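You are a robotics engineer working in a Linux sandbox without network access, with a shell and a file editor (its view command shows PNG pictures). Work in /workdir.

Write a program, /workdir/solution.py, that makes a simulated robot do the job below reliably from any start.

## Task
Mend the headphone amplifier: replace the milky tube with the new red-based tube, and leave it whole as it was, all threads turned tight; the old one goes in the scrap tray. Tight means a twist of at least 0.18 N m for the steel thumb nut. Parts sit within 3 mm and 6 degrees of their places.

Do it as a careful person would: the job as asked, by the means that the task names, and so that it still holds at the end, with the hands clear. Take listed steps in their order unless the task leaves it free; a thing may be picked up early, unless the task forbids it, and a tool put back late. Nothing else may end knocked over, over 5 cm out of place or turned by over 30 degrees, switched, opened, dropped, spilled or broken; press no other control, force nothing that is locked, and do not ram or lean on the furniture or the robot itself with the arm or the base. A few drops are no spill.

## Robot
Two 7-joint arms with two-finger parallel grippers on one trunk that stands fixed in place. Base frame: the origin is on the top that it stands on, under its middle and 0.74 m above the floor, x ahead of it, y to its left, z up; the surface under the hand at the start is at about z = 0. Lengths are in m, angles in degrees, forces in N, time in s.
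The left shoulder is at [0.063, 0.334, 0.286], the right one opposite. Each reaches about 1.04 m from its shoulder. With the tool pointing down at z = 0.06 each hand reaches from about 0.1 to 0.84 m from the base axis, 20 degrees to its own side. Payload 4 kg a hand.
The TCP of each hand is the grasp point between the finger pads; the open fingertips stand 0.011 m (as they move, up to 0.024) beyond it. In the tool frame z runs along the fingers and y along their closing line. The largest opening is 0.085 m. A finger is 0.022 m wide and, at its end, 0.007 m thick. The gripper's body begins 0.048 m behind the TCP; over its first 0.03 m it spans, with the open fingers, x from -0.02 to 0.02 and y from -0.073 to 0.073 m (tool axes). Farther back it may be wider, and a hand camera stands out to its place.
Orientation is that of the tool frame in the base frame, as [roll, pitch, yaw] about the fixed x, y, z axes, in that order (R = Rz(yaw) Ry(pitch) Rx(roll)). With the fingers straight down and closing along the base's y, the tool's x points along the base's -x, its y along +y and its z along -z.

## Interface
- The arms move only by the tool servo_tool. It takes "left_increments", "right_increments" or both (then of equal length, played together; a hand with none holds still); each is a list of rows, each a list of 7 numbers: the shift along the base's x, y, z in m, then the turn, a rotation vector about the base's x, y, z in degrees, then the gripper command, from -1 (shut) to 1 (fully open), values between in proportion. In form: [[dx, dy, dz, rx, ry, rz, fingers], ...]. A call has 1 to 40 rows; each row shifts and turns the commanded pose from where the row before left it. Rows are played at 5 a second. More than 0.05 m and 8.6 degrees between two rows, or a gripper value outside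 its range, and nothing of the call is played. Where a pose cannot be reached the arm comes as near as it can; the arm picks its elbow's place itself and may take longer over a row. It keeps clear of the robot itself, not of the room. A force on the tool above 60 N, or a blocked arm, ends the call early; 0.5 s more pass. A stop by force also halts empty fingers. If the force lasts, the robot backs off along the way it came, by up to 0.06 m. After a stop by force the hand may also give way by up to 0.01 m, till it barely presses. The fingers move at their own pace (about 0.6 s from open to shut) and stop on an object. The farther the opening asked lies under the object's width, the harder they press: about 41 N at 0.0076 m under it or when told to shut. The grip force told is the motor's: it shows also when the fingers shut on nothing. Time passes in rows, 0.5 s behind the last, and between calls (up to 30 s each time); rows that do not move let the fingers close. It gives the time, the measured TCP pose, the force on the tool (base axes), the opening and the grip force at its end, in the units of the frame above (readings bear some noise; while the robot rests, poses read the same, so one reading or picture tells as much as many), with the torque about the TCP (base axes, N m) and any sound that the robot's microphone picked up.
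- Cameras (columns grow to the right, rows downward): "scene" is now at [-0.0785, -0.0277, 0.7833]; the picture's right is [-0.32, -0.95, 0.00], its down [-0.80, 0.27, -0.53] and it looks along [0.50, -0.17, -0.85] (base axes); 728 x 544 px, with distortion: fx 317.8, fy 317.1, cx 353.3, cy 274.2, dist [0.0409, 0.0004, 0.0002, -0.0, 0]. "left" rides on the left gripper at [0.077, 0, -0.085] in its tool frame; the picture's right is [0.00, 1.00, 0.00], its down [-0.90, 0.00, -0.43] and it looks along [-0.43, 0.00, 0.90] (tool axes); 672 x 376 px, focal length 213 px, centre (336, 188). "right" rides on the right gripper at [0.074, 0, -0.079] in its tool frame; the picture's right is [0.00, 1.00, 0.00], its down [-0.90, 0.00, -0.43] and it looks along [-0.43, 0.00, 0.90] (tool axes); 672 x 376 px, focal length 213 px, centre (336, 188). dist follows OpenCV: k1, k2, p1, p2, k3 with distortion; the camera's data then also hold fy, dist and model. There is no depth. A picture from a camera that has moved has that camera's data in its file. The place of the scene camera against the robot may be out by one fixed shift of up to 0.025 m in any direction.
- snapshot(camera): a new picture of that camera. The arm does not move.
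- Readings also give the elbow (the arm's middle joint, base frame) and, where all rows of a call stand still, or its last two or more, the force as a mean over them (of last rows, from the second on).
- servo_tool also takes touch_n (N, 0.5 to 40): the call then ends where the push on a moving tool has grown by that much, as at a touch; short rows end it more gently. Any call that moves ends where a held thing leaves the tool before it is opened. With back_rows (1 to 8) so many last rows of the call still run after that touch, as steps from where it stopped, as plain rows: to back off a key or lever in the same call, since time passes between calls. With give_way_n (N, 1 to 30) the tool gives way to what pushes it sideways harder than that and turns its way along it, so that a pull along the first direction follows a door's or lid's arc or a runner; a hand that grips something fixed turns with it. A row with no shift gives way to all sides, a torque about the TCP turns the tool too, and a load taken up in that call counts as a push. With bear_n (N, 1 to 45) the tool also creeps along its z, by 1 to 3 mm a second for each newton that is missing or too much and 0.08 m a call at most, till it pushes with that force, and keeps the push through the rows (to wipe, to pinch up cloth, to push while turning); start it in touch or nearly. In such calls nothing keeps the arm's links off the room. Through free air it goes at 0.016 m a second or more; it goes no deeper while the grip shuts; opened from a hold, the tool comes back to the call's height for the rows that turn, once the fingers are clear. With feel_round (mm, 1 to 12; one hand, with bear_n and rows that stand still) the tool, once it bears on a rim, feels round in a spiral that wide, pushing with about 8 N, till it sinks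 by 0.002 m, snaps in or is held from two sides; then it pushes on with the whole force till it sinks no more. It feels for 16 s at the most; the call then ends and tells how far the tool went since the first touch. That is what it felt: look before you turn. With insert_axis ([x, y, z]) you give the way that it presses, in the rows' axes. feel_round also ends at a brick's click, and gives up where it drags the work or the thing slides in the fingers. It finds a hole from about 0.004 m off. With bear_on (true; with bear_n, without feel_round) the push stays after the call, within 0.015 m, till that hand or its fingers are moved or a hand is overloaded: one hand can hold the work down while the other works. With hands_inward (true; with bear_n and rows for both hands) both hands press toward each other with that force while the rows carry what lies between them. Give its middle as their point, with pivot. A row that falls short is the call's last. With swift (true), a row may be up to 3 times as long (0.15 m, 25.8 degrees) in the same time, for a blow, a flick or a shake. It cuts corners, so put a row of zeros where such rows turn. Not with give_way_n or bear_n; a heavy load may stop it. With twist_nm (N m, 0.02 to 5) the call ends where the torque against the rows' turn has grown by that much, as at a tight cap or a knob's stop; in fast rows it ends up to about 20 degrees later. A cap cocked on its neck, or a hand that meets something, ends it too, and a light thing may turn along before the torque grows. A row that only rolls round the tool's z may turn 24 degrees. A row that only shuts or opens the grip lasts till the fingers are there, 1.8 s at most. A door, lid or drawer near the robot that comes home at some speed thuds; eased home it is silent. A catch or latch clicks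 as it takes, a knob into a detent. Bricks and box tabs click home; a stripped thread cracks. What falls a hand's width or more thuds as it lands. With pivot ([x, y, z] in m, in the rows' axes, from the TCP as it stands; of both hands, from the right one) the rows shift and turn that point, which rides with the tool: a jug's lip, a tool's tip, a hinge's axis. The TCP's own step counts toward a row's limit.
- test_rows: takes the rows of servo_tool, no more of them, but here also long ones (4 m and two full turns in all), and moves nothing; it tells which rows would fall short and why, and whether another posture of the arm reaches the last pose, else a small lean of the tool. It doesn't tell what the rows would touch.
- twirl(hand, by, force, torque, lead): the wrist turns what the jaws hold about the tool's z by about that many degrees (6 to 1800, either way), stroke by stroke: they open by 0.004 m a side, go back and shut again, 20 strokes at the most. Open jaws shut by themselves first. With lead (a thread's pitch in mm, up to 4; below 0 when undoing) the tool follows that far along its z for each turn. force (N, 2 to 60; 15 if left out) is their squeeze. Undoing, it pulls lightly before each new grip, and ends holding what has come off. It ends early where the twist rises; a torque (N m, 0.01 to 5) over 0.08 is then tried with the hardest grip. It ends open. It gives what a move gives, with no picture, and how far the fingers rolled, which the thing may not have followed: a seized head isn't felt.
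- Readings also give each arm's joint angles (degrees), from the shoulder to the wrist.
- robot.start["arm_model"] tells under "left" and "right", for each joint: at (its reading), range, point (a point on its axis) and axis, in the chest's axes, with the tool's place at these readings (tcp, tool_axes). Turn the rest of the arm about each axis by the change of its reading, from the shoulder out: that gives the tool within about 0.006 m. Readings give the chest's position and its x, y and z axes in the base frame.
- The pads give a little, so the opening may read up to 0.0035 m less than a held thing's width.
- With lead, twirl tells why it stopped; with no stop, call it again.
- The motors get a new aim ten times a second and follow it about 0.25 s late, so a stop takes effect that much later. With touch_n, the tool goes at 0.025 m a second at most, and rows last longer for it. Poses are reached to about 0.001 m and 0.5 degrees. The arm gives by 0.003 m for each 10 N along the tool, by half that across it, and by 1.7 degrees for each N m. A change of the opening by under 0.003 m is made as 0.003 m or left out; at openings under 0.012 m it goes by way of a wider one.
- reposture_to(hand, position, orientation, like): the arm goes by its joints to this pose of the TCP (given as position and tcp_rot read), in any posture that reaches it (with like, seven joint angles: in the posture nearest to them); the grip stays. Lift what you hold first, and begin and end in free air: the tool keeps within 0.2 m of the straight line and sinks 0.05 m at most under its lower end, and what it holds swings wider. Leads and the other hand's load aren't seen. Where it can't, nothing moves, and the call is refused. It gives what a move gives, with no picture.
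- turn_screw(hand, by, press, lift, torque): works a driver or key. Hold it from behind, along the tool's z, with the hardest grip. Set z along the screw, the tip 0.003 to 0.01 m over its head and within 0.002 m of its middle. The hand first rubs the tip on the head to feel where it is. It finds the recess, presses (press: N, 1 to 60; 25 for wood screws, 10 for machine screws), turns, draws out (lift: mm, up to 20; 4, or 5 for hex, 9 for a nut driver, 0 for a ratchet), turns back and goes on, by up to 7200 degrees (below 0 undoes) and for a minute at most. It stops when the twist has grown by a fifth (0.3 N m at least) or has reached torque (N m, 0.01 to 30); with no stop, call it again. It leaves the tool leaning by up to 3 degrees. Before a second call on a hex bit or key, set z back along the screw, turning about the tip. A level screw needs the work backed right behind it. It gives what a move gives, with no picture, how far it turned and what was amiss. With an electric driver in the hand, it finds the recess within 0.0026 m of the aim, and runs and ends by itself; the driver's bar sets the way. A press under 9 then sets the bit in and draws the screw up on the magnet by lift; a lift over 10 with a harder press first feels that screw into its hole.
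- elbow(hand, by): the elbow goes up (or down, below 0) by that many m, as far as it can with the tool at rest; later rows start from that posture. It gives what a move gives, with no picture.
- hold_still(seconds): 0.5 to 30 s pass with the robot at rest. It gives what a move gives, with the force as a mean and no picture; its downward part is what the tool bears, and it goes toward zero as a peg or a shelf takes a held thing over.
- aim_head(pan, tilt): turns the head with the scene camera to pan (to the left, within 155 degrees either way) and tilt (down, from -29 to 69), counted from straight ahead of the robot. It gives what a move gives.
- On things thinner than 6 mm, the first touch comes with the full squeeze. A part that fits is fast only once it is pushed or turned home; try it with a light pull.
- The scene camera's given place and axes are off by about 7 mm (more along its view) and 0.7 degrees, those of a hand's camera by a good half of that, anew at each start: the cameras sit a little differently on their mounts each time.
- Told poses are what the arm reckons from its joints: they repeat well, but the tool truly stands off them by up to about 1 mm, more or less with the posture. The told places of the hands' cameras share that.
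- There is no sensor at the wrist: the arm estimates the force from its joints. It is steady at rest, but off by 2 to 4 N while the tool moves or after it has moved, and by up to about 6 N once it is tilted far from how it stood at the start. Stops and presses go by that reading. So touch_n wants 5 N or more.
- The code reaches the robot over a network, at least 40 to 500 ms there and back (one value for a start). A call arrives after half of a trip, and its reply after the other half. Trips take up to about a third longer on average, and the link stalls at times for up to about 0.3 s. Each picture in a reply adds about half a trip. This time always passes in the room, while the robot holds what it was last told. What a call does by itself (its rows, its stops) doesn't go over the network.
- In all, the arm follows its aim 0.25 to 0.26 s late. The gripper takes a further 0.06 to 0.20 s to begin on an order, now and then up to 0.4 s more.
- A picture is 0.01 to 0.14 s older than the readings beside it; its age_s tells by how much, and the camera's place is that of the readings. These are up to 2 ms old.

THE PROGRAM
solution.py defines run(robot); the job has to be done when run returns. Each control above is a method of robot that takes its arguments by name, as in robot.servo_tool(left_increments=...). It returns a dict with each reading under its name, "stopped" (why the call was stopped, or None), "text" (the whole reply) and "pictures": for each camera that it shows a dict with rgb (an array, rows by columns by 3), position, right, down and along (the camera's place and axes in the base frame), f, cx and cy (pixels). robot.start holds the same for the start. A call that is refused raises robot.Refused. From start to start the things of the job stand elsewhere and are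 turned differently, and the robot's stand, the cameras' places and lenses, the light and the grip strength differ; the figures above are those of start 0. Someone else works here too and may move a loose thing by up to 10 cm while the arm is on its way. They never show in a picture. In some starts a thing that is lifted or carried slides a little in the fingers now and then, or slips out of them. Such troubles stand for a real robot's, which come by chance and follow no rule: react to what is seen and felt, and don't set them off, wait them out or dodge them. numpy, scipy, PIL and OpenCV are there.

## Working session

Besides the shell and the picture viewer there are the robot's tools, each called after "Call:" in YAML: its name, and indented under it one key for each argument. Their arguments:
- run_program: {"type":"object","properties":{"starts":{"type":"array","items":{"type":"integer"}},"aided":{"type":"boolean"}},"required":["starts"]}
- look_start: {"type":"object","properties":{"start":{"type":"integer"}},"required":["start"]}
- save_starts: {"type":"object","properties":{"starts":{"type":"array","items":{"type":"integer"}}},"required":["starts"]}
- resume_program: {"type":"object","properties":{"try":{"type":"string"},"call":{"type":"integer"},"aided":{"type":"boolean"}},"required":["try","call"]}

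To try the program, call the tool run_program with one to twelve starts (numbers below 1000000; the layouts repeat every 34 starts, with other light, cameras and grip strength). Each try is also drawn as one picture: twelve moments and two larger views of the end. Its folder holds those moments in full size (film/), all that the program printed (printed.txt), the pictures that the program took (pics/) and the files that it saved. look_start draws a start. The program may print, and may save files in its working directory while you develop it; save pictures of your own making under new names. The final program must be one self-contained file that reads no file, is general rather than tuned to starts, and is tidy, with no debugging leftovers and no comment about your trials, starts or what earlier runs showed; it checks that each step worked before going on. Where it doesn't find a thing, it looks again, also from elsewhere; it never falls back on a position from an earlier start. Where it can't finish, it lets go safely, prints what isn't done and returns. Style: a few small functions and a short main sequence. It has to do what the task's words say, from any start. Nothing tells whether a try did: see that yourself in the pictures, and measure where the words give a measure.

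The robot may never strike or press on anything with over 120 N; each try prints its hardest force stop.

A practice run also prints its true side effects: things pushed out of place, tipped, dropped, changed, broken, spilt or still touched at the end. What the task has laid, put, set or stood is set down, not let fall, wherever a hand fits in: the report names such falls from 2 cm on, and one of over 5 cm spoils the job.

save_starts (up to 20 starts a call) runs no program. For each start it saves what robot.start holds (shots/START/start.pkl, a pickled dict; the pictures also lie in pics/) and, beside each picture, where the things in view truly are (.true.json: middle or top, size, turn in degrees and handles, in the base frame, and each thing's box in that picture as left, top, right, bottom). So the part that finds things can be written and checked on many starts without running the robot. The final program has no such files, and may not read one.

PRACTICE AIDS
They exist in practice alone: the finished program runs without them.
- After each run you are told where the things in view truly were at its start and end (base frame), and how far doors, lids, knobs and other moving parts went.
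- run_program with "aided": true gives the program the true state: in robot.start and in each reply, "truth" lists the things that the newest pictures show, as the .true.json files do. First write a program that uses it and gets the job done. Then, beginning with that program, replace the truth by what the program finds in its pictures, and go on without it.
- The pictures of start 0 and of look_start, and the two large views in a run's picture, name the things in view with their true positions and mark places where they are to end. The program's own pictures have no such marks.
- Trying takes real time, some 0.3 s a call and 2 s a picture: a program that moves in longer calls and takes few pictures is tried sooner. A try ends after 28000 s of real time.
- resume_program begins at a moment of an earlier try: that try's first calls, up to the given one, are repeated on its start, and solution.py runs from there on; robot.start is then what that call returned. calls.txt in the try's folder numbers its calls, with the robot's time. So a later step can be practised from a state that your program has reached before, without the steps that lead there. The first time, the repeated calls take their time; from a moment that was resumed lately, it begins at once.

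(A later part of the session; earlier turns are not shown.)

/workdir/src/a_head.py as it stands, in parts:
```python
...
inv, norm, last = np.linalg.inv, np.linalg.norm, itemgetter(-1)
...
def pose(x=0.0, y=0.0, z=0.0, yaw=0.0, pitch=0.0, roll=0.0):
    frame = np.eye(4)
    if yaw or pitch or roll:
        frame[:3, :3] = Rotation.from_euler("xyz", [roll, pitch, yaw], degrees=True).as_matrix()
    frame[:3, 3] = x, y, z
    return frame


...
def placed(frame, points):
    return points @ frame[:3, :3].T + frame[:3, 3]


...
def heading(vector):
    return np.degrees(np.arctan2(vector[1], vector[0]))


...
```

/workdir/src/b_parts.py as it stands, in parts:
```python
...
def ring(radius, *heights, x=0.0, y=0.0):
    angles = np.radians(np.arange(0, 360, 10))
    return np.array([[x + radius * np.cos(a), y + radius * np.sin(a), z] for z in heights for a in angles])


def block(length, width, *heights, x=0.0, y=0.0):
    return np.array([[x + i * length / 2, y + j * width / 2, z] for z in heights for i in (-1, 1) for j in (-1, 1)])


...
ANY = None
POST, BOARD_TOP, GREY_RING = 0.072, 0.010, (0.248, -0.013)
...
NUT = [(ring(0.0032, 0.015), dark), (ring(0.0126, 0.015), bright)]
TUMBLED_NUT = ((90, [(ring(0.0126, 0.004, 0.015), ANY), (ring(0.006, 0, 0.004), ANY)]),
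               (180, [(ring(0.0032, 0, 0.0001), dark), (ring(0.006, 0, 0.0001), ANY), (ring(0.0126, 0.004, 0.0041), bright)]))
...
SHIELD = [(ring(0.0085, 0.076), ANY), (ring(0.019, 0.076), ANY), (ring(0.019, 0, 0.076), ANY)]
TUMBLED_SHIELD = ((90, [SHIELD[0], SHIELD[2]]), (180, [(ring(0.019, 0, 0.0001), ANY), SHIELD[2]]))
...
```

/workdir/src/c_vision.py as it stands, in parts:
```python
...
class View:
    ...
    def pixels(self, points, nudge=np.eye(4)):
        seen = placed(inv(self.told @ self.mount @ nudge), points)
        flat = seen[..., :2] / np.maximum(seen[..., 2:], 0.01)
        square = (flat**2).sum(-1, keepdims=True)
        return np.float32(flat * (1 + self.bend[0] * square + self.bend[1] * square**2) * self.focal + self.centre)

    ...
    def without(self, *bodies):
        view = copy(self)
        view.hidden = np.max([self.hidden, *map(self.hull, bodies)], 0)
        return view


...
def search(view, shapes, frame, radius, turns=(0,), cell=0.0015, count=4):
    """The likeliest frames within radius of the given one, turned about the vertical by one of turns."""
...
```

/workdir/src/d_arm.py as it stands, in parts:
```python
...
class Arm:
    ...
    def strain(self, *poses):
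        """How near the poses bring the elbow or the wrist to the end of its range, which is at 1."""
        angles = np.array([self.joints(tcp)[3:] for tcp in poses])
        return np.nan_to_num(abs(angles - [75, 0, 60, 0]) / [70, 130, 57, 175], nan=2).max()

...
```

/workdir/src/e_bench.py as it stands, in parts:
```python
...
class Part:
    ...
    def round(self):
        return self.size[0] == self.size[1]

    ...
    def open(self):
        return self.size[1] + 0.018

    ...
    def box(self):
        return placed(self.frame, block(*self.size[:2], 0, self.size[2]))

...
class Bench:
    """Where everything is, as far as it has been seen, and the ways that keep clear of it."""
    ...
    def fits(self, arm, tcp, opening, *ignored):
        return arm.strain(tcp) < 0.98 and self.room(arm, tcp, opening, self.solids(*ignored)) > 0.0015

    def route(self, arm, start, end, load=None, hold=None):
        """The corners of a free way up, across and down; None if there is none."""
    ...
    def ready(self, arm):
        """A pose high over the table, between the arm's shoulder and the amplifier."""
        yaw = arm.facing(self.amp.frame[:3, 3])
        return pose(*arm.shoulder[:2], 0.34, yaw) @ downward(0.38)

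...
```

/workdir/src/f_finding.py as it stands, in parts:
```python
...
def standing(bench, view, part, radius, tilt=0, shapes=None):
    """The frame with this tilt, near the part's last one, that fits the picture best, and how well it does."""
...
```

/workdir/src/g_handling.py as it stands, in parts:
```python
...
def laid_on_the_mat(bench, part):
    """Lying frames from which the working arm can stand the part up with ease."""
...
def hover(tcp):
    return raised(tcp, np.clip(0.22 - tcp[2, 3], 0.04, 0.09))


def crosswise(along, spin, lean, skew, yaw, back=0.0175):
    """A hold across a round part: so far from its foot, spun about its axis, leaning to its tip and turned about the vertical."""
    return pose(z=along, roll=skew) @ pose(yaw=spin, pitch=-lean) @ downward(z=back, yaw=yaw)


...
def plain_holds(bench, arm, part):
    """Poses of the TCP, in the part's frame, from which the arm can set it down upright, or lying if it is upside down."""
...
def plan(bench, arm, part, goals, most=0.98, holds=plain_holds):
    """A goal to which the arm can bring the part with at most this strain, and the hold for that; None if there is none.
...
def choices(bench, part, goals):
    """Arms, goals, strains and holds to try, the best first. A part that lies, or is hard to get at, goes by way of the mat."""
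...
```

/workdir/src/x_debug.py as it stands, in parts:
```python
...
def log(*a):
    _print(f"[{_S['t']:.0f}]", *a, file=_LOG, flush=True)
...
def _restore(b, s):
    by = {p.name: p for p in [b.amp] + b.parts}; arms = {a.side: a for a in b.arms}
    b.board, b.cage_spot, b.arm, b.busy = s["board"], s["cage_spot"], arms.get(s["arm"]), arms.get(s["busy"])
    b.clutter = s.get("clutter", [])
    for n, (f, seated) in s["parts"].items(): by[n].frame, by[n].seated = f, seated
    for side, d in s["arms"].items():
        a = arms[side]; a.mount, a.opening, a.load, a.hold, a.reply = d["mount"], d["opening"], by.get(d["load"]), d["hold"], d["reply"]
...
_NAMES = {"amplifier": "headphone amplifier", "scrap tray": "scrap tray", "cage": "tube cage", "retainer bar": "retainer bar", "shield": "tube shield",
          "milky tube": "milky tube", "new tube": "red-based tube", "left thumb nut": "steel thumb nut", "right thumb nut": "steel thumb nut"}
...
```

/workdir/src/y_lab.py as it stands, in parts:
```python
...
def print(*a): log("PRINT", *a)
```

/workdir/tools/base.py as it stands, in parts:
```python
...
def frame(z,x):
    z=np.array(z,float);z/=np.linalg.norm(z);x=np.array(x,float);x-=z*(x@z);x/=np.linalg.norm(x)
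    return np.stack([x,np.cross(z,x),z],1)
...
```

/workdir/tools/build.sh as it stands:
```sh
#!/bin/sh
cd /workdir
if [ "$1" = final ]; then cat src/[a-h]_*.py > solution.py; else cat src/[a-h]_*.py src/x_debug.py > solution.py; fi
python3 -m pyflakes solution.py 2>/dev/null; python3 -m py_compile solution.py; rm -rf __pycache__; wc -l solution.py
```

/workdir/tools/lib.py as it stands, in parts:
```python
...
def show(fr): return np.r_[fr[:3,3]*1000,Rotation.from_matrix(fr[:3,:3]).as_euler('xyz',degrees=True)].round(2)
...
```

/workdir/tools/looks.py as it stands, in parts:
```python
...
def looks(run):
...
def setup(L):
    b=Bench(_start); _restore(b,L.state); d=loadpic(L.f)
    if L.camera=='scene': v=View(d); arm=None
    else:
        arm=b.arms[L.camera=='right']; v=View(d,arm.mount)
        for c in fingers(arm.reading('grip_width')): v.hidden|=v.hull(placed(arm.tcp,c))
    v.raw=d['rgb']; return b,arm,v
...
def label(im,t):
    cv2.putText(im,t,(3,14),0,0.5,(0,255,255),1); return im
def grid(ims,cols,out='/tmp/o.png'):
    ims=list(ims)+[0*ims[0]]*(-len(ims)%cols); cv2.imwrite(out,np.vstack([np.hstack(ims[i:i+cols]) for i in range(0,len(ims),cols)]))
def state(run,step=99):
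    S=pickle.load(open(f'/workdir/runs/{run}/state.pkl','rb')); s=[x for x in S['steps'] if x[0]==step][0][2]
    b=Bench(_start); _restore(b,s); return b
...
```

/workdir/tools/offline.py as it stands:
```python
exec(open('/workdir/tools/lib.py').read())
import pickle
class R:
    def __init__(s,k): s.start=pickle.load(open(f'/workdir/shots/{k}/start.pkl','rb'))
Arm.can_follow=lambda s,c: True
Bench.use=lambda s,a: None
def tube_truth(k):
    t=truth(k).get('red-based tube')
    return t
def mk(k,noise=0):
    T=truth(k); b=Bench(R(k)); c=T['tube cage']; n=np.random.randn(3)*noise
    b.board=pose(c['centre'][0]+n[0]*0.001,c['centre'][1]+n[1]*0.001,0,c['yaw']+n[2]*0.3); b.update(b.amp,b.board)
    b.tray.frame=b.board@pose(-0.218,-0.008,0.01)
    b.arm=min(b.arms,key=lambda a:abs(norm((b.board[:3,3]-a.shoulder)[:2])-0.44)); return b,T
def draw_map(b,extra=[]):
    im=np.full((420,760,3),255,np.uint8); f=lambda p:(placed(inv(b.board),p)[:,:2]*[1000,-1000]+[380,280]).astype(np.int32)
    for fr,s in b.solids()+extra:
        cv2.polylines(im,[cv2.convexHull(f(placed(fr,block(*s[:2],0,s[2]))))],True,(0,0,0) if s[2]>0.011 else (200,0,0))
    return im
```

```bash
cd /workdir && tools/build.sh && cat > /tmp/t5.py <<'E'
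exec(open('/workdir/tools/looks.py').read())
import time,re
from multiprocessing import Pool
def cases():
    for s in (0,1,2,3,4,10,11,12):
        run=f'048_start{s}'; Ls=None; lines=open(f'/workdir/runs/{run}/log.txt').read().split('\n'); n=0; seen=set()
        for l in lines:
            m=re.search(r'#(\d+) ',l)
            if m: n=int(m.group(1))
            if 'LAB dropped' in l: drop=l; 
            m=re.search(r'no way to move the (.*)',l)
            if m and drop not in seen:
                seen.add(drop); yield run,n,m.group(1)
def load(c):
    run,n,name=c; S=pickle.load(open(f'/workdir/runs/{run}/state.pkl','rb')); L=S['looks'][min(n,len(S['looks'])-1)]
    b=Bench(_start); _restore(b,L['state']); p=[q for q in b.parts if q.name==name][0]
    for a in b.arms: a.can_follow=lambda c:True
    b.use=lambda arm:None
    return b,p
def one(c):
    b,p=load(c); t=time.time(); out=[]
    for a,g,most,holds in choices(b,p,on_the_mat):
        hs=list(islice(holds(b,a,p),40)); f=plan(b,a,p,g,most,holds) if hs else None
        out.append(f'{a.side[0]}{holds.__name__[0]}{len(hs)}'+('+' if f else ''))
        if f: break
    return c,p.tilt,show(inv(b.board)@p.frame@pose(z=p.size[2]/2)).round()[:3].tolist(),round(heading((inv(b.board)@p.frame)[:3,2])),' '.join(out),round(time.time()-t)
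if __name__=='__main__':
    with Pool(2) as P:
        for r in P.imap(one,list(cases())): print(*r)
E
timeout 560 python3 /tmp/t5.py
```

```text
1377 solution.py
('048_start0', 22, 'left thumb nut') 0 [-129.0, 25.0, 18.0] 0 rp0 rp0 lp0 lp0 rp0 rp0 lp0 lp0 rc0 rc0 lc0 lc0 2
('048_start1', 25, 'left thumb nut') 180 [-183.0, 77.0, 18.0] 90 lp0 rp0 lp0 rp0 1
('048_start1', 50, 'right thumb nut') 0 [130.0, -5.0, 18.0] 0 lp0 lp0 rp0 rp0 lp0 lp0 rp0 rp0 lc0 lc0 rc0 rc0 1
('048_start2', 23, 'left thumb nut') 90 [-31.0, 36.0, 73.0] 79 rp0 lp0 rr0 lr0 rp0 lp0 40
('048_start2', 61, 'right thumb nut') 180 [265.0, 53.0, 18.0] 90 rp2 lp8 rp2 lp8 7
('048_start3', 25, 'left thumb nut') 90 [-136.0, 42.0, 23.0] 90 lp0 rp0 lr0 rr0 lp0 rp0 33
('048_start3', 61, 'right thumb nut') 0 [211.0, 2.0, 18.0] 0 lp0 lp0 rp0 rp0 lp0 lp0 rp0 rp0 lc0 lc0 rc0 rc0 1
('048_start4', 22, 'left thumb nut') 90 [-128.0, 55.0, 23.0] -122 rp0 lp0 rr0 lr0 rp0 lp0 29
('048_start4', 65, 'right thumb nut') 180 [364.0, 109.0, 8.0] -135 rp2 lp0 rp2 lp0 9
('048_start10', 43, 'right thumb nut') 180 [191.0, 19.0, 18.0] 90 rp2 lp5 rp2 lp5 6
('048_start10', 78, 'left thumb nut') 90 [-54.0, 36.0, 73.0] 91 rp0 lp0 rr0 lr0 rp0 lp0 36
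('048_start11', 28, 'left thumb nut') 90 [-135.0, 16.0, 23.0] 60 lp0 rp0 lr0 rr0 lp0 rp0 31
('048_start11', 55, 'right thumb nut') 90 [995.0, -254.0, -727.0] 90 lp0 rp0 lr0 rr0 lp0 rp0 1
('048_start11', 87, 'shield') 90 [-163.0, 69.0, 29.0] -6 lp0 rp0 lr8 rr8 lp0 rp0 49
('048_start12', 22, 'left thumb nut') 180 [-137.0, 29.0, 18.0] 90 lp0 rp0 lp0 rp0 1
('048_start12', 56, 'right thumb nut') 180 [139.0, -1.0, 18.0] 90 lp0 rp0 lp0 rp0 0
('048_start12', 118, 'shield') 90 [-130.0, 49.0, 40.0] 90 lp0 rp0 lr0 rr0 lp0 rp0 26
```

```bash
cd /workdir && cat > /tmp/t6.py <<'E'
exec(open('/tmp/t5.py').read().split("if __name__")[0])
for c in (('048_start10', 43, 'right thumb nut'),('048_start1', 25, 'left thumb nut')):
    b,p=load(c); a=b.arm
    for spin in range(0,360,30):
        for yaw in (0,180):
            h=crosswise(0.001,spin,130,0,yaw,0.018); t=p.frame@h
            if a.strain(t)<1: print(spin,yaw,why(b,a,t,p.size[1],p),round(a.strain(t,hover(t)),2),b.route(a,b.ready(a),t) is not None)
    hs=list(plain_holds(b,a,p)); print(len(hs))
    for k,g in enumerate(islice(laid_on_the_mat(b,p),3)):
        print(k,len(g),[[round(a.strain(f@h,hover(f@h)),2) for f in g if b.fits(a,f@h,p.open,p)] for h in hs])
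E
python3 /tmp/t6.py
```

```text
0 0 [191.  33.  36. 180.  50.  90.] gap -14.1 low 2 q [ 41.  64.   0.  74. -30.  85. -26.] 0.56 True
0 180 [ 191.   33.   36. -180.  -50.  -90.] gap -14.1 low 12 q [ 41.  64.   0.  74. -30.  85. 154.] 0.88 True
30 0 [ 198.   31.   36. -180.   50.   60.] gap -37.4 low 2 q [ 33.  57.   0.  98. -49.  65. -25.] 0.38 True
30 180 [ 198.   31.   36. -180.  -50. -120.] gap -16.3 low 12 q [ 33.  57.   0.  98. -49.  65. 155.] 0.88 True
60 0 [203.  26.  36. 180.  50.  30.] gap -2.5 low 2 q [ 28.  52.   0. 123. -84.  50.  -7.] 0.69 True
60 180 [ 203.   26.   36.  180.  -50. -150.] gap 2.2 low 12 q [ 28.  52.   0. 123. -84.  50. 173.] 0.99 True
150 0 [ 197.    7.   36. -180.   50.  -60.] gap 2.2 low 2 q [ 95.  53.   0. 140. 123.  56. -14.] 0.95 True
150 180 [197.   7.  36. 180. -50. 120.] gap 2.2 low 12 q [ 95.  53.   0. 140. 123.  56. 166.] 0.99 True
180 0 [ 191.    6.   36. -180.   50.  -90.] gap -24.4 low 2 q [ 99.  52.   0. 117.  73.  52.  14.] 0.6 False
180 180 [191.   6.  36. 180. -50.  90.] gap -24.4 low 12 q [  99.   52.    0.  117.   73.   52. -166.] 0.95 False
210 0 [ 184.    7.   36.  180.   50. -120.] gap -5.3 low 2 q [93. 58.  0. 92. 43. 69. 27.] 0.33 True
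210 180 [184.   7.  36. 180. -50.  60.] gap -5.3 low 12 q [  93.   58.    0.   92.   43.   69. -153.] 0.88 True
240 0 [ 179.   12.   36.  180.   50. -150.] gap -39.2 low 2 q [84. 66.  0. 68. 27. 89. 25.] 0.65 False
240 180 [ 179.   12.   36. -180.  -50.   30.] gap -39.2 low 12 q [  84.   66.    0.   68.   27.   89. -155.] 0.89 False
270 0 [177.  19.  36. 180.  50. 180.] gap -66.2 low 2 q [ 73.  74.   0.  49.  13. 106.  15.] 0.93 False
270 180 [177.  19.  36. 180. -50.  -0.] gap -66.2 low 12 q [  73.   74.    0.   49.   13.  106. -165.] 0.95 False
300 0 [179.  26.  36. 180.  50. 150.] gap -52.8 low 2 q [ 62.  76.   0.  43.  -2. 111.  -2.] 1.03 False
330 0 [184.  31.  36. 180.  50. 120.] gap -7.9 low 2 q [ 51.  72.   0.  53. -17. 102. -18.] 0.87 True
330 180 [ 184.   31.   36. -180.  -50.  -60.] gap -1.2 low 12 q [ 51.  72.   0.  53. -17. 102. 162.] 0.93 True
2
0 0 [[], []]
1 12 [[], []]
2 0 [[], []]
0 0 [-183.   91.   36.  180.   50.   90.] gap -14.1 low 2 q [ 29.  58.   0.  92. -22.  77. -14.] 0.46 True
0 180 [-183.   91.   36. -180.  -50.  -90.] gap -14.1 low 12 q [ 29.  58.   0.  92. -22.  77. 166.] 0.95 True
30 0 [-176.   89.   36.  180.   50.   60.] gap -12.7 low 2 q [42. 62.  0. 81. -9. 86. -7.] 0.62 True
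30 180 [-176.   89.   36. -180.  -50. -120.] gap -12.7 low 12 q [ 42.  62.   0.  81.  -9.  86. 173.] 0.99 True
60 0 [-171.   84.   36.  180.   50.   30.] gap -21.5 low 2 q [55. 62.  0. 80.  4. 88.  3.] 0.65 True
90 0 [-169.   77.   36. -180.   50.    0.] gap -57.9 low 2 q [68. 60.  0. 87. 17. 82. 12.] 0.54 True
90 180 [-169.   77.   36.  180.  -50. -180.] gap -49.0 low 12 q [  68.   60.    0.   87.   17.   82. -168.] 0.96 True
120 0 [-171.   70.   36.  180.   50.  -30.] gap -66.2 low 2 q [ 81.  56.   0. 101.  31.  69.  15.] 0.38 True
120 180 [-171.   70.   36. -180.  -50.  150.] gap -66.2 low 12 q [  81.   56.    0.  101.   31.   69. -165.] 0.94 True
150 0 [-176.   65.   36.  180.   50.  -60.] gap -35.4 low 2 q [ 93.  52.   0. 120.  52.  54.   8.] 0.65 False
150 180 [-176.   65.   36.  180.  -50.  120.] gap -35.4 low 12 q [  93.   52.    0.  120.   52.   54. -172.] 0.98 False
180 0 [-183.   63.   36.  180.   50.  -90.] gap -32.9 low 2 q [102.  53.   0. 142.  92.  49. -21.] 0.97 False
180 180 [-183.   63.   36.  180.  -50.   90.] gap -2.4 low 12 q [102.  53.   0. 142.  92.  49. 159.] 1.0 False
300 0 [-195.   84.   36.  180.   50.  150.] gap -21.0 low 2 q [  5.  51.   0. 129. -66.  50.   0.] 0.78 True
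330 0 [-190.   89.   36. -180.   50.  120.] gap -19.7 low 2 q [ 16.  54.   0. 109. -38.  63. -14.] 0.48 True
330 180 [-190.   89.   36.  180.  -50.  -60.] gap -19.7 low 12 q [ 16.  54.   0. 109. -38.  63. 166.] 0.95 True
0
0 0 []
1 0 []
2 60 []
```

```bash
cd /workdir && cat > tools/fallen.py <<'E'
exec(open('/workdir/tools/looks.py').read())
import collections
def samples(runs,name,per=3):
    out=[]
    for run in runs:
        cnt=collections.Counter()
        for L in looks(run):
            if L.camera=='scene' or L.state is None or L.state['board'] is None or 'locate' not in ' '.join(L.where): continue
            if any(a['load'] for a in L.state['arms'].values()): continue
            for t in L.truth:
                if t['name']==name and 'centre' in t:
                    names=[n for n in L.state['parts'] if _NAMES[n]==name and not L.state['parts'][n][1]]
                    if not names: continue
                    n=min(names,key=lambda n:norm(L.state['parts'][n][0][:2,3]-t['centre'][:2]))
                    if norm(L.state['parts'][n][0][:2,3]-t['centre'][:2])>0.1: continue
                    if any(L.state['parts'][m][1] and norm(L.state['parts'][m][0][:2,3]-t['centre'][:2])<0.01 for m in L.state['parts'] if _NAMES[m]==name): continue
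                    a=L.state['arms'][L.camera]['reply']; 
                    if norm(np.array(a[L.camera+'_position'][:2])-t['centre'][:2])>0.16: continue
                    key=(tuple(np.round(t['centre'],2)),t['tilt']//20)
                    pk=(key,tuple(np.round(a[L.camera+'_position'],2)),round(a[L.camera+'_tcp_rot'][2]/20))
                    if cnt[pk] or cnt[key]>=per: continue
                    cnt[key]+=1; cnt[pk]+=1; out.append((L,n,t))
    return out
RUNS=[f'048_start{s}' for s in (0,1,2,3,4,10,11,12)]+['047_start42','047_start45']
def crop(L,t,half=40,size=160):
    b,arm,v=setup(L); p=v.pixels(np.array([t['centre']]))[0]
    im=cv2.getRectSubPix(v.raw[:,:,::-1].copy(),(2*half,2*half),(float(p[0]),float(p[1])))
    return label(cv2.resize(im,(size,size),interpolation=cv2.INTER_CUBIC),f'{L.run[9:]}/{L.n} t{t["tilt"]}')
E
cat > /tmp/t7.py <<'E'
exec(open('/workdir/tools/fallen.py').read())
N=samples(RUNS,'steel thumb nut'); S=samples(RUNS,'tube shield')
print(collections.Counter(round(t['tilt']/30)*30 for _,_,t in N),collections.Counter(round(t['tilt']/30)*30 for _,_,t in S))
ims=[crop(L,t,32) for L,n,t in N if 80<t['tilt']<100][::2][:16]+[crop(L,t,75) for L,n,t in S if 80<t['tilt']][:16]
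grid(ims,8)
E
python3 /tmp/t7.py
```

```text
Counter({0: 79, 90: 49, 180: 33, 150: 5, 30: 1}) Counter({0: 56, 90: 25, 60: 12, 180: 3})
```

View /tmp/o.png

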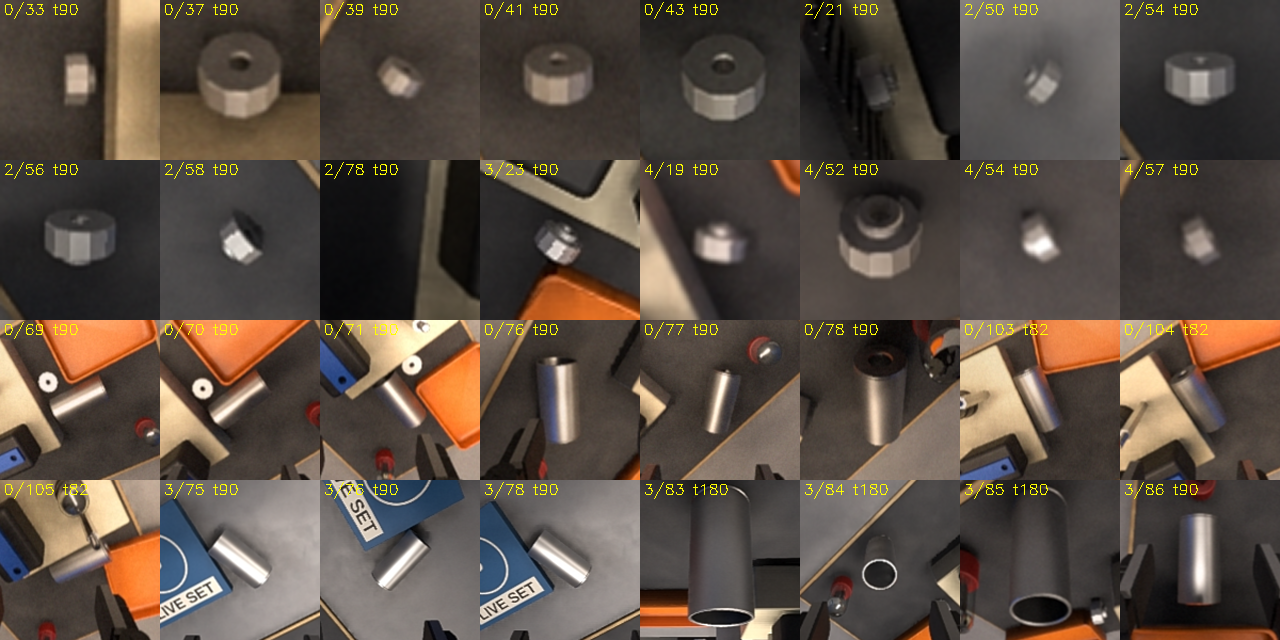

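```bash
cd /workdir && cat > /tmp/t8.py <<'E'
exec(open('/workdir/tools/fallen.py').read())
from multiprocessing import Pool
thin=lambda r,z:ring(r,z,z+0.0001)
flats=np.array([[-0.0125 if abs(y)<0.005 else -0.009,y,z] for y in (-0.0092,-0.0034,0.0034,0.0092) for z in (0.004,0.015)])
V={'steel thumb nut':{
 'u':(0,NUT),
 'i0':TUMBLED_NUT[1],
 'i1':(180,[(thin(0.0032,0),dark),(thin(0.0126,0.004),bright)]),
 'l0':TUMBLED_NUT[0],
 'l1':(90,[(ring(0.0126,0.004,0.015),bright),(ring(0.006,0,0.004),bright)]),
 'l2':(90,[(flats,bright),(ring(0.0126,0.004,0.015),bright),(ring(0.006,0,0.004),ANY)]),
 },
 'tube shield':{
 'u':(0,SHIELD),
 'i0':TUMBLED_SHIELD[1],
 'i1':(180,[(thin(0.0175,0),dark),(ring(0.019,0,0.076),ANY)]),
 'l0':TUMBLED_SHIELD[0],
 'l1':(90,[(ring(0.019,0,0.076),bright)]),
 'l2':(90,[(block(0.0001,0.016,0,0.076,x=-0.018),bright),(ring(0.019,0,0.076),ANY)]),
 }}
def one(k):
    L,n,t=A[k]; b,arm,v=setup(L); p=[q for q in b.parts if q.name==n][0]; rng=np.random.default_rng(k)
    v=v.without(placed(b.board, ring(0.022, BOARD_TOP, 0.022) + [*GREY_RING, 0]),*(w.box() for w in b.parts if w.shapes is p.shapes and w is not p))
    p.frame=pose(*(np.array(t['centre'][:2])+rng.uniform(-0.03,0.03,2)),0); r={}
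    for key,(tilt,shapes) in V[t['name']].items():
        f,s=standing(b,v,p,0.13,tilt,shapes); r[key]=(float(s),float(norm(placed(f,np.array([0,0,p.size[2]/2]))-t['centre'])*1000))
    return t['name'],t['tilt'],f'{L.run[9:]}/{L.n}',r
A=[x for nm in V for x in samples(RUNS,nm) if min(abs(x[2]['tilt']-q) for q in (0,90,180))<8]
if __name__=='__main__':
    with Pool(2) as P: R=P.map(one,range(len(A)))
    pickle.dump(R,open('/tmp/R.pkl','wb'))
E
cat > /tmp/t9.py <<'E'
import pickle,numpy as np,collections
R=pickle.load(open('/tmp/R.pkl','rb'))
for nm in ('steel thumb nut','tube shield'):
    for T in (0,90,180):
        rs=[r for n,t,_,r in R if n==nm and abs(t-T)<8]; print(nm,T,len(rs))
        for k in rs[0]:
            s=np.array([r[k][0] for r in rs]); e=np.array([r[k][1] for r in rs]); d=s-np.array([r['u'][0] for r in rs])
            print('   ',k,'sup',np.percentile(s,[5,25,50,75,95]).round(2),'near',round((e<3.5).mean(),2),'minus u',np.percentile(d,[5,25,50,75,95]).round(2))
E
timeout 580 python3 /tmp/t8.py; python3 /tmp/t9.py
```

```text
multiprocessing.pool.RemoteTraceback: 
"""
Traceback (most recent call last):
  File "/tmp/t8.py", line 26, in one
    f,s=standing(b,v,p,0.13,tilt,shapes); r[key]=(float(s),float(norm(placed(f,np.array([0,0,p.size[2]/2]))-t['centre'])*1000))
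        ~~~~~~~~^^^^^^^^^^^^^^^^^^^^^^^^
  File "/workdir/src/f_finding.py", line 38, in standing
    found += [fitted(frame) for frame in search(masked(bench, view, part, start), shapes, start, radius, turns)
              ~~~~~~^^^^^^^
  File "/workdir/src/f_finding.py", line 31, in fitted
    return fit([masked(bench, view, part, frame)], shapes, frame, slack)[::2]
           ~~~^^^^^^^^^^^^^^^^^^^^^^^^^^^^^^^^^^^^^^^^^^^^^^^^^^^^^^^^^^
  File "/workdir/src/c_vision.py", line 117, in fit
    found = [edges(view, shapes, frame @ nudge((state * scale)[:6]), reach) for view in views]
             ~~~~~^^^^^^^^^^^^^^^^^^^^^^^^^^^^^^^^^^^^^^^^^^^^^^^^^^^^^^^^^
  File "/workdir/src/c_vision.py", line 93, in edges
    return np.hsplit(np.vstack(found), [3, 5, 7])
                     ~~~~~~~~~^^^^^^^
ValueError: need at least one array to concatenate
"""

The above exception was the direct cause of the following exception:

Traceback (most recent call last):
  File "/tmp/t8.py", line 30, in <module>
    with Pool(2) as P: R=P.map(one,range(len(A)))
                         ~~~~~^^^^^^^^^^^^^^^^^^^
ValueError: need at least one array to concatenate
Traceback (most recent call last):
  File "/tmp/t9.py", line 2, in <module>
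    R=pickle.load(open('/tmp/R.pkl','rb'))
                  ~~~~^^^^^^^^^^^^^^^^^^^
FileNotFoundError: [Errno 2] No such file or directory: '/tmp/R.pkl'
```

```bash
cd /workdir && wc -l src/*.py && diff -r old/src_047 src | head -400
```

```text
   68 src/a_head.py
   87 src/b_parts.py
  179 src/c_vision.py
  139 src/d_arm.py
  200 src/e_bench.py
  179 src/f_finding.py
  308 src/g_handling.py
   95 src/h_main.py
   33 src/x_collect.py
  122 src/x_debug.py
   64 src/y_lab.py
 1474 total
diff -r old/src_047/b_parts.py src/b_parts.py
53a54,55
> TUMBLED_NUT = ((90, [(ring(0.0126, 0.004, 0.015), ANY), (ring(0.006, 0, 0.004), ANY)]),
>                (180, [(ring(0.0032, 0, 0.0001), dark), (ring(0.006, 0, 0.0001), ANY), (ring(0.0126, 0.004, 0.0041), bright)]))
56a59
> TUMBLED_SHIELD = ((90, [SHIELD[0], SHIELD[2]]), (180, [(ring(0.019, 0, 0.0001), ANY), SHIELD[2]]))
diff -r old/src_047/d_arm.py src/d_arm.py
100c100
<                 part.frame, part.seated = pose(*self.carried[:2, 3], 0, heading(self.carried[:3, 0])), False
---
>                 part.frame, part.seated, part.fallen = pose(*self.carried[:2, 3], 0, heading(self.carried[:3, 0])), False, True
diff -r old/src_047/e_bench.py src/e_bench.py
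16a17,18
>     fallen: bool = False
>     tumbled: tuple = ()
23a26,29
>     def tilt(self):
>         return 90 * round(np.arccos(np.clip(self.frame[2, 2], -1, 1)) / (np.pi / 2))
> 
>     @property
25c31
<         return self.frame[2, 2] > 0.8
---
>         return self.tilt == 0
74c80
<         self.nuts = [Part(f"{side} thumb nut", NUT, (0.026, 0.026, 0.015), 0.026, pose(x, 0, 0.151), seated=True)
---
>         self.nuts = [Part(f"{side} thumb nut", NUT, (0.026, 0.026, 0.015), 0.026, pose(x, 0, 0.151), seated=True, tumbled=TUMBLED_NUT)
78c84
<         self.shield = Part("shield", SHIELD, (0.038, 0.038, 0.076), 0.073, pose(z=0.059), 0.028, seated=True)
---
>         self.shield = Part("shield", SHIELD, (0.038, 0.038, 0.076), 0.073, pose(z=0.059), 0.028, seated=True, tumbled=TUMBLED_SHIELD)
178c184,187
<         """Frames with room round the part, the handiest first. The flat bar is easiest to take from the transformers."""
---
>         """Frames with room round the part, the handiest first.
> 
>         The flat bar is easiest to take from the transformers. The nuts are not carried over the gaps round these.
>         """
186a196
>                 crosses = part in self.nuts and (abs(np.linspace(part.seat[:2, 3], (x, y)) - [0, 0.08]) < [0.1, 0.05]).all(1).any()
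188c198
<                     spots.append((spot, abs(away - 0.37) + 12 * max(0.035 - room, 0)))
---
>                     spots.append((spot, abs(away - 0.37) + 12 * max(0.035 - room, 0) + 0.3 * crosses))
diff -r old/src_047/f_finding.py src/f_finding.py
17,23c17,27
< def standing(bench, view, part, radius):
<     """The upright frame near the part's last one that fits the picture best, and how well it does."""
<     shapes, slack = bench.shapes(part), (0.004, 0.004, 0, 0, 0, 0 if part.round else 3)
< 
<     def grounded(frame):
<         level = part.frame[2, 3] if part.seat is None else bench.floor(frame[:3, 3], part)
<         return pose(*frame[:2, 3], level, heading(frame[:3, 0]))
---
> def standing(bench, view, part, radius, tilt=0, shapes=None):
>     """The frame with this tilt, near the part's last one, that fits the picture best, and how well it does."""
>     shapes, lies, middle = shapes or bench.shapes(part), tilt == 90, pose(z=part.size[2] / 2)
>     slack = (0, 0.004, 0.004, 6, 0, 0) if lies else (0.004, 0.004, 0, 0, 0, 0 if part.round else 3)
> 
>     def floor(frame):
>         return part.frame[2, 3] if part.seat is None else bench.floor((frame @ middle)[:3, 3], part)
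> 
>     def grounded(frame, level):
>         yaw = heading(frame[:3, 2] if lies else frame[:3, 0] * np.sign(frame[2, 2]))
>         return pose(*(frame @ middle)[:2, 3], level + part.size[0 if lies else 2] / 2, yaw, tilt) @ inv(middle)
25a30
>         frame = grounded(frame, floor(frame))
28,29c33,34
<     found = [fitted(grounded(part.frame))]
<     turns = (0,) if part.round else np.arange(-90, 90, 3) if part.seat is not None else np.arange(-42, 43, 3)
---
>     found = [fitted(part.frame)]
>     turns = np.arange(0, 360, 10) if lies else (0,) if part.round else np.arange(-42, 43, 3) if part.seat is None else np.arange(-90, 90, 3)
32,34c37,39
<         start = pose(*part.frame[:2, 3], level, heading(part.frame[:3, 0]))
<         rough = search(masked(bench, view, part, start), shapes, start, radius, turns)
<         found += [fitted(frame) for frame in map(grounded, rough) if abs(frame[2, 3] - level) < 0.015
---
>         start = grounded(part.frame, level)
>         found += [fitted(frame) for frame in search(masked(bench, view, part, start), shapes, start, radius, turns)
>                   if abs(floor(frame) - level) < 0.015
78c83
<         found = [standing(bench, view, part, radius)]
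---
>         found = [standing(bench, view, part, radius, *way) for way in ((), *part.tumbled * part.fallen)]
diff -r old/src_047/g_handling.py src/g_handling.py
26,27c26,27
<     """Lying frames from which the working arm can stand the tube up with ease."""
<     hold = crosswise(0.046, 0, 50, 0, 0, 0.02)
---
>     """Lying frames from which the working arm can stand the part up with ease."""
>     hold, foot = crosswise(waists(part)[0], 0, 50, 0, 0, 0.02), pose(z=-part.size[2] / 2)
29,31c29,36
<         frames = [pose(*spot[:2, 3], BOARD_TOP + 0.014, yaw, 90) @ pose(z=-0.0355) for yaw in range(0, 360, 15)]
<         yield [frame for frame in frames if bench.arm.strain(frame @ hold, hover(frame @ hold)) < 0.75
<                and bench.fits(bench.arm, frame @ hold, part.open + 0.01, part)]
---
>         frames = [pose(*spot[:2, 3], BOARD_TOP + part.size[0] / 2 + 0.001, yaw, 90) @ foot for yaw in range(0, 360, 15)]
>         yield [frame @ turn for frame in frames if bench.arm.strain(frame @ hold, hover(frame @ hold)) < 0.75
>                and bench.fits(bench.arm, frame @ hold, part.open + 0.01, part) for turn in part.turns[:12 if part.tilt == 180 else 1]]
> 
> 
> def waists(part):
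>     """How far from its foot a round part is taken in order to tip it up, and where else if there is no room."""
>     return list(dict.fromkeys(max(share * part.size[2], 0.014) for share in (0.65, 0.28)))
39c44
<     """A hold across a lying tube: so far from its foot, spun about its axis, leaning to its tip and turned about the vertical."""
---
>     """A hold across a round part: so far from its foot, spun about its axis, leaning to its tip and turned about the vertical."""
50c55
<     """Poses of the TCP, in the part's frame, from which the arm can set it down upright."""
---
>     """Poses of the TCP, in the part's frame, from which the arm can set it down upright, or lying if it is upside down."""
52c57,59
<         families = [[turn @ downward(z=part.grip + more) for more in (0, 0.001)] for turn in part.turns]
---
>         return first_that_fit(bench, arm, part, ([turn @ downward(z=part.grip + more) for more in (0, 0.001)] for turn in part.turns))
>     if part.tilt == 90:
>         ways = product(waists(part), (0, 10, -10, 20, -20), (50, 58, 42), (0, 180))
54,56c61,63
<         families = [[crosswise(along, spin, lean, 0, yaw, back) for back in np.arange(0.014, 0.0201, 0.001)]
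<                     for along, spin, lean, yaw in product((0.046, 0.02), (0, 10, -10, 20, -20), (50, 58, 42), (0, 180))]
<     return first_that_fit(bench, arm, part, families)
---
>         ways = product([part.size[2] - waists(part)[0]], range(0, 360, 30), (130,), (0, 180))
>     return first_that_fit(bench, arm, part, ([crosswise(along, spin, lean, 0, yaw, back) for back in np.arange(0.014, 0.0201, 0.001)]
>                                              for along, spin, lean, yaw in ways))
68c75
<     """Holds on a lying tube that leave the hand room, as square and as near its middle as can be.
---
>     """Holds on a lying part that leave the hand room, as square and as near its middle as can be.
76c83
<         return abs(values[0] - 0.04) / 10 + abs(values[3]) / 8000 - 2 * room(crosswise(*values, yaw))
---
>         return abs(values[0] - 0.56 * part.size[2]) / 10 + abs(values[3]) / 8000 - 2 * room(crosswise(*values, yaw))
79c86
<     for along, lean, yaw in product(((0.034, 0.053), (0.02, 0.034)), ((40, 100), (100, 140)), (0, 180)):
---
>     for along, lean, yaw in product(np.multiply([(0.48, 0.75), (0.28, 0.48)], part.size[2]), ((40, 100), (100, 140)), (0, 180)):
122a130,131
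>     if part.tilt == 180:
>         ways = (laid_on_the_mat, 0.85, plain_holds), (laid_on_the_mat, 0.97, plain_holds)
135c144
<     The camera sees a lying tube too slantwise to do more than confirm its place.
---
>     The camera sees a lying part too slantwise to do more than confirm its place.
Only in src: y_lab.py
```

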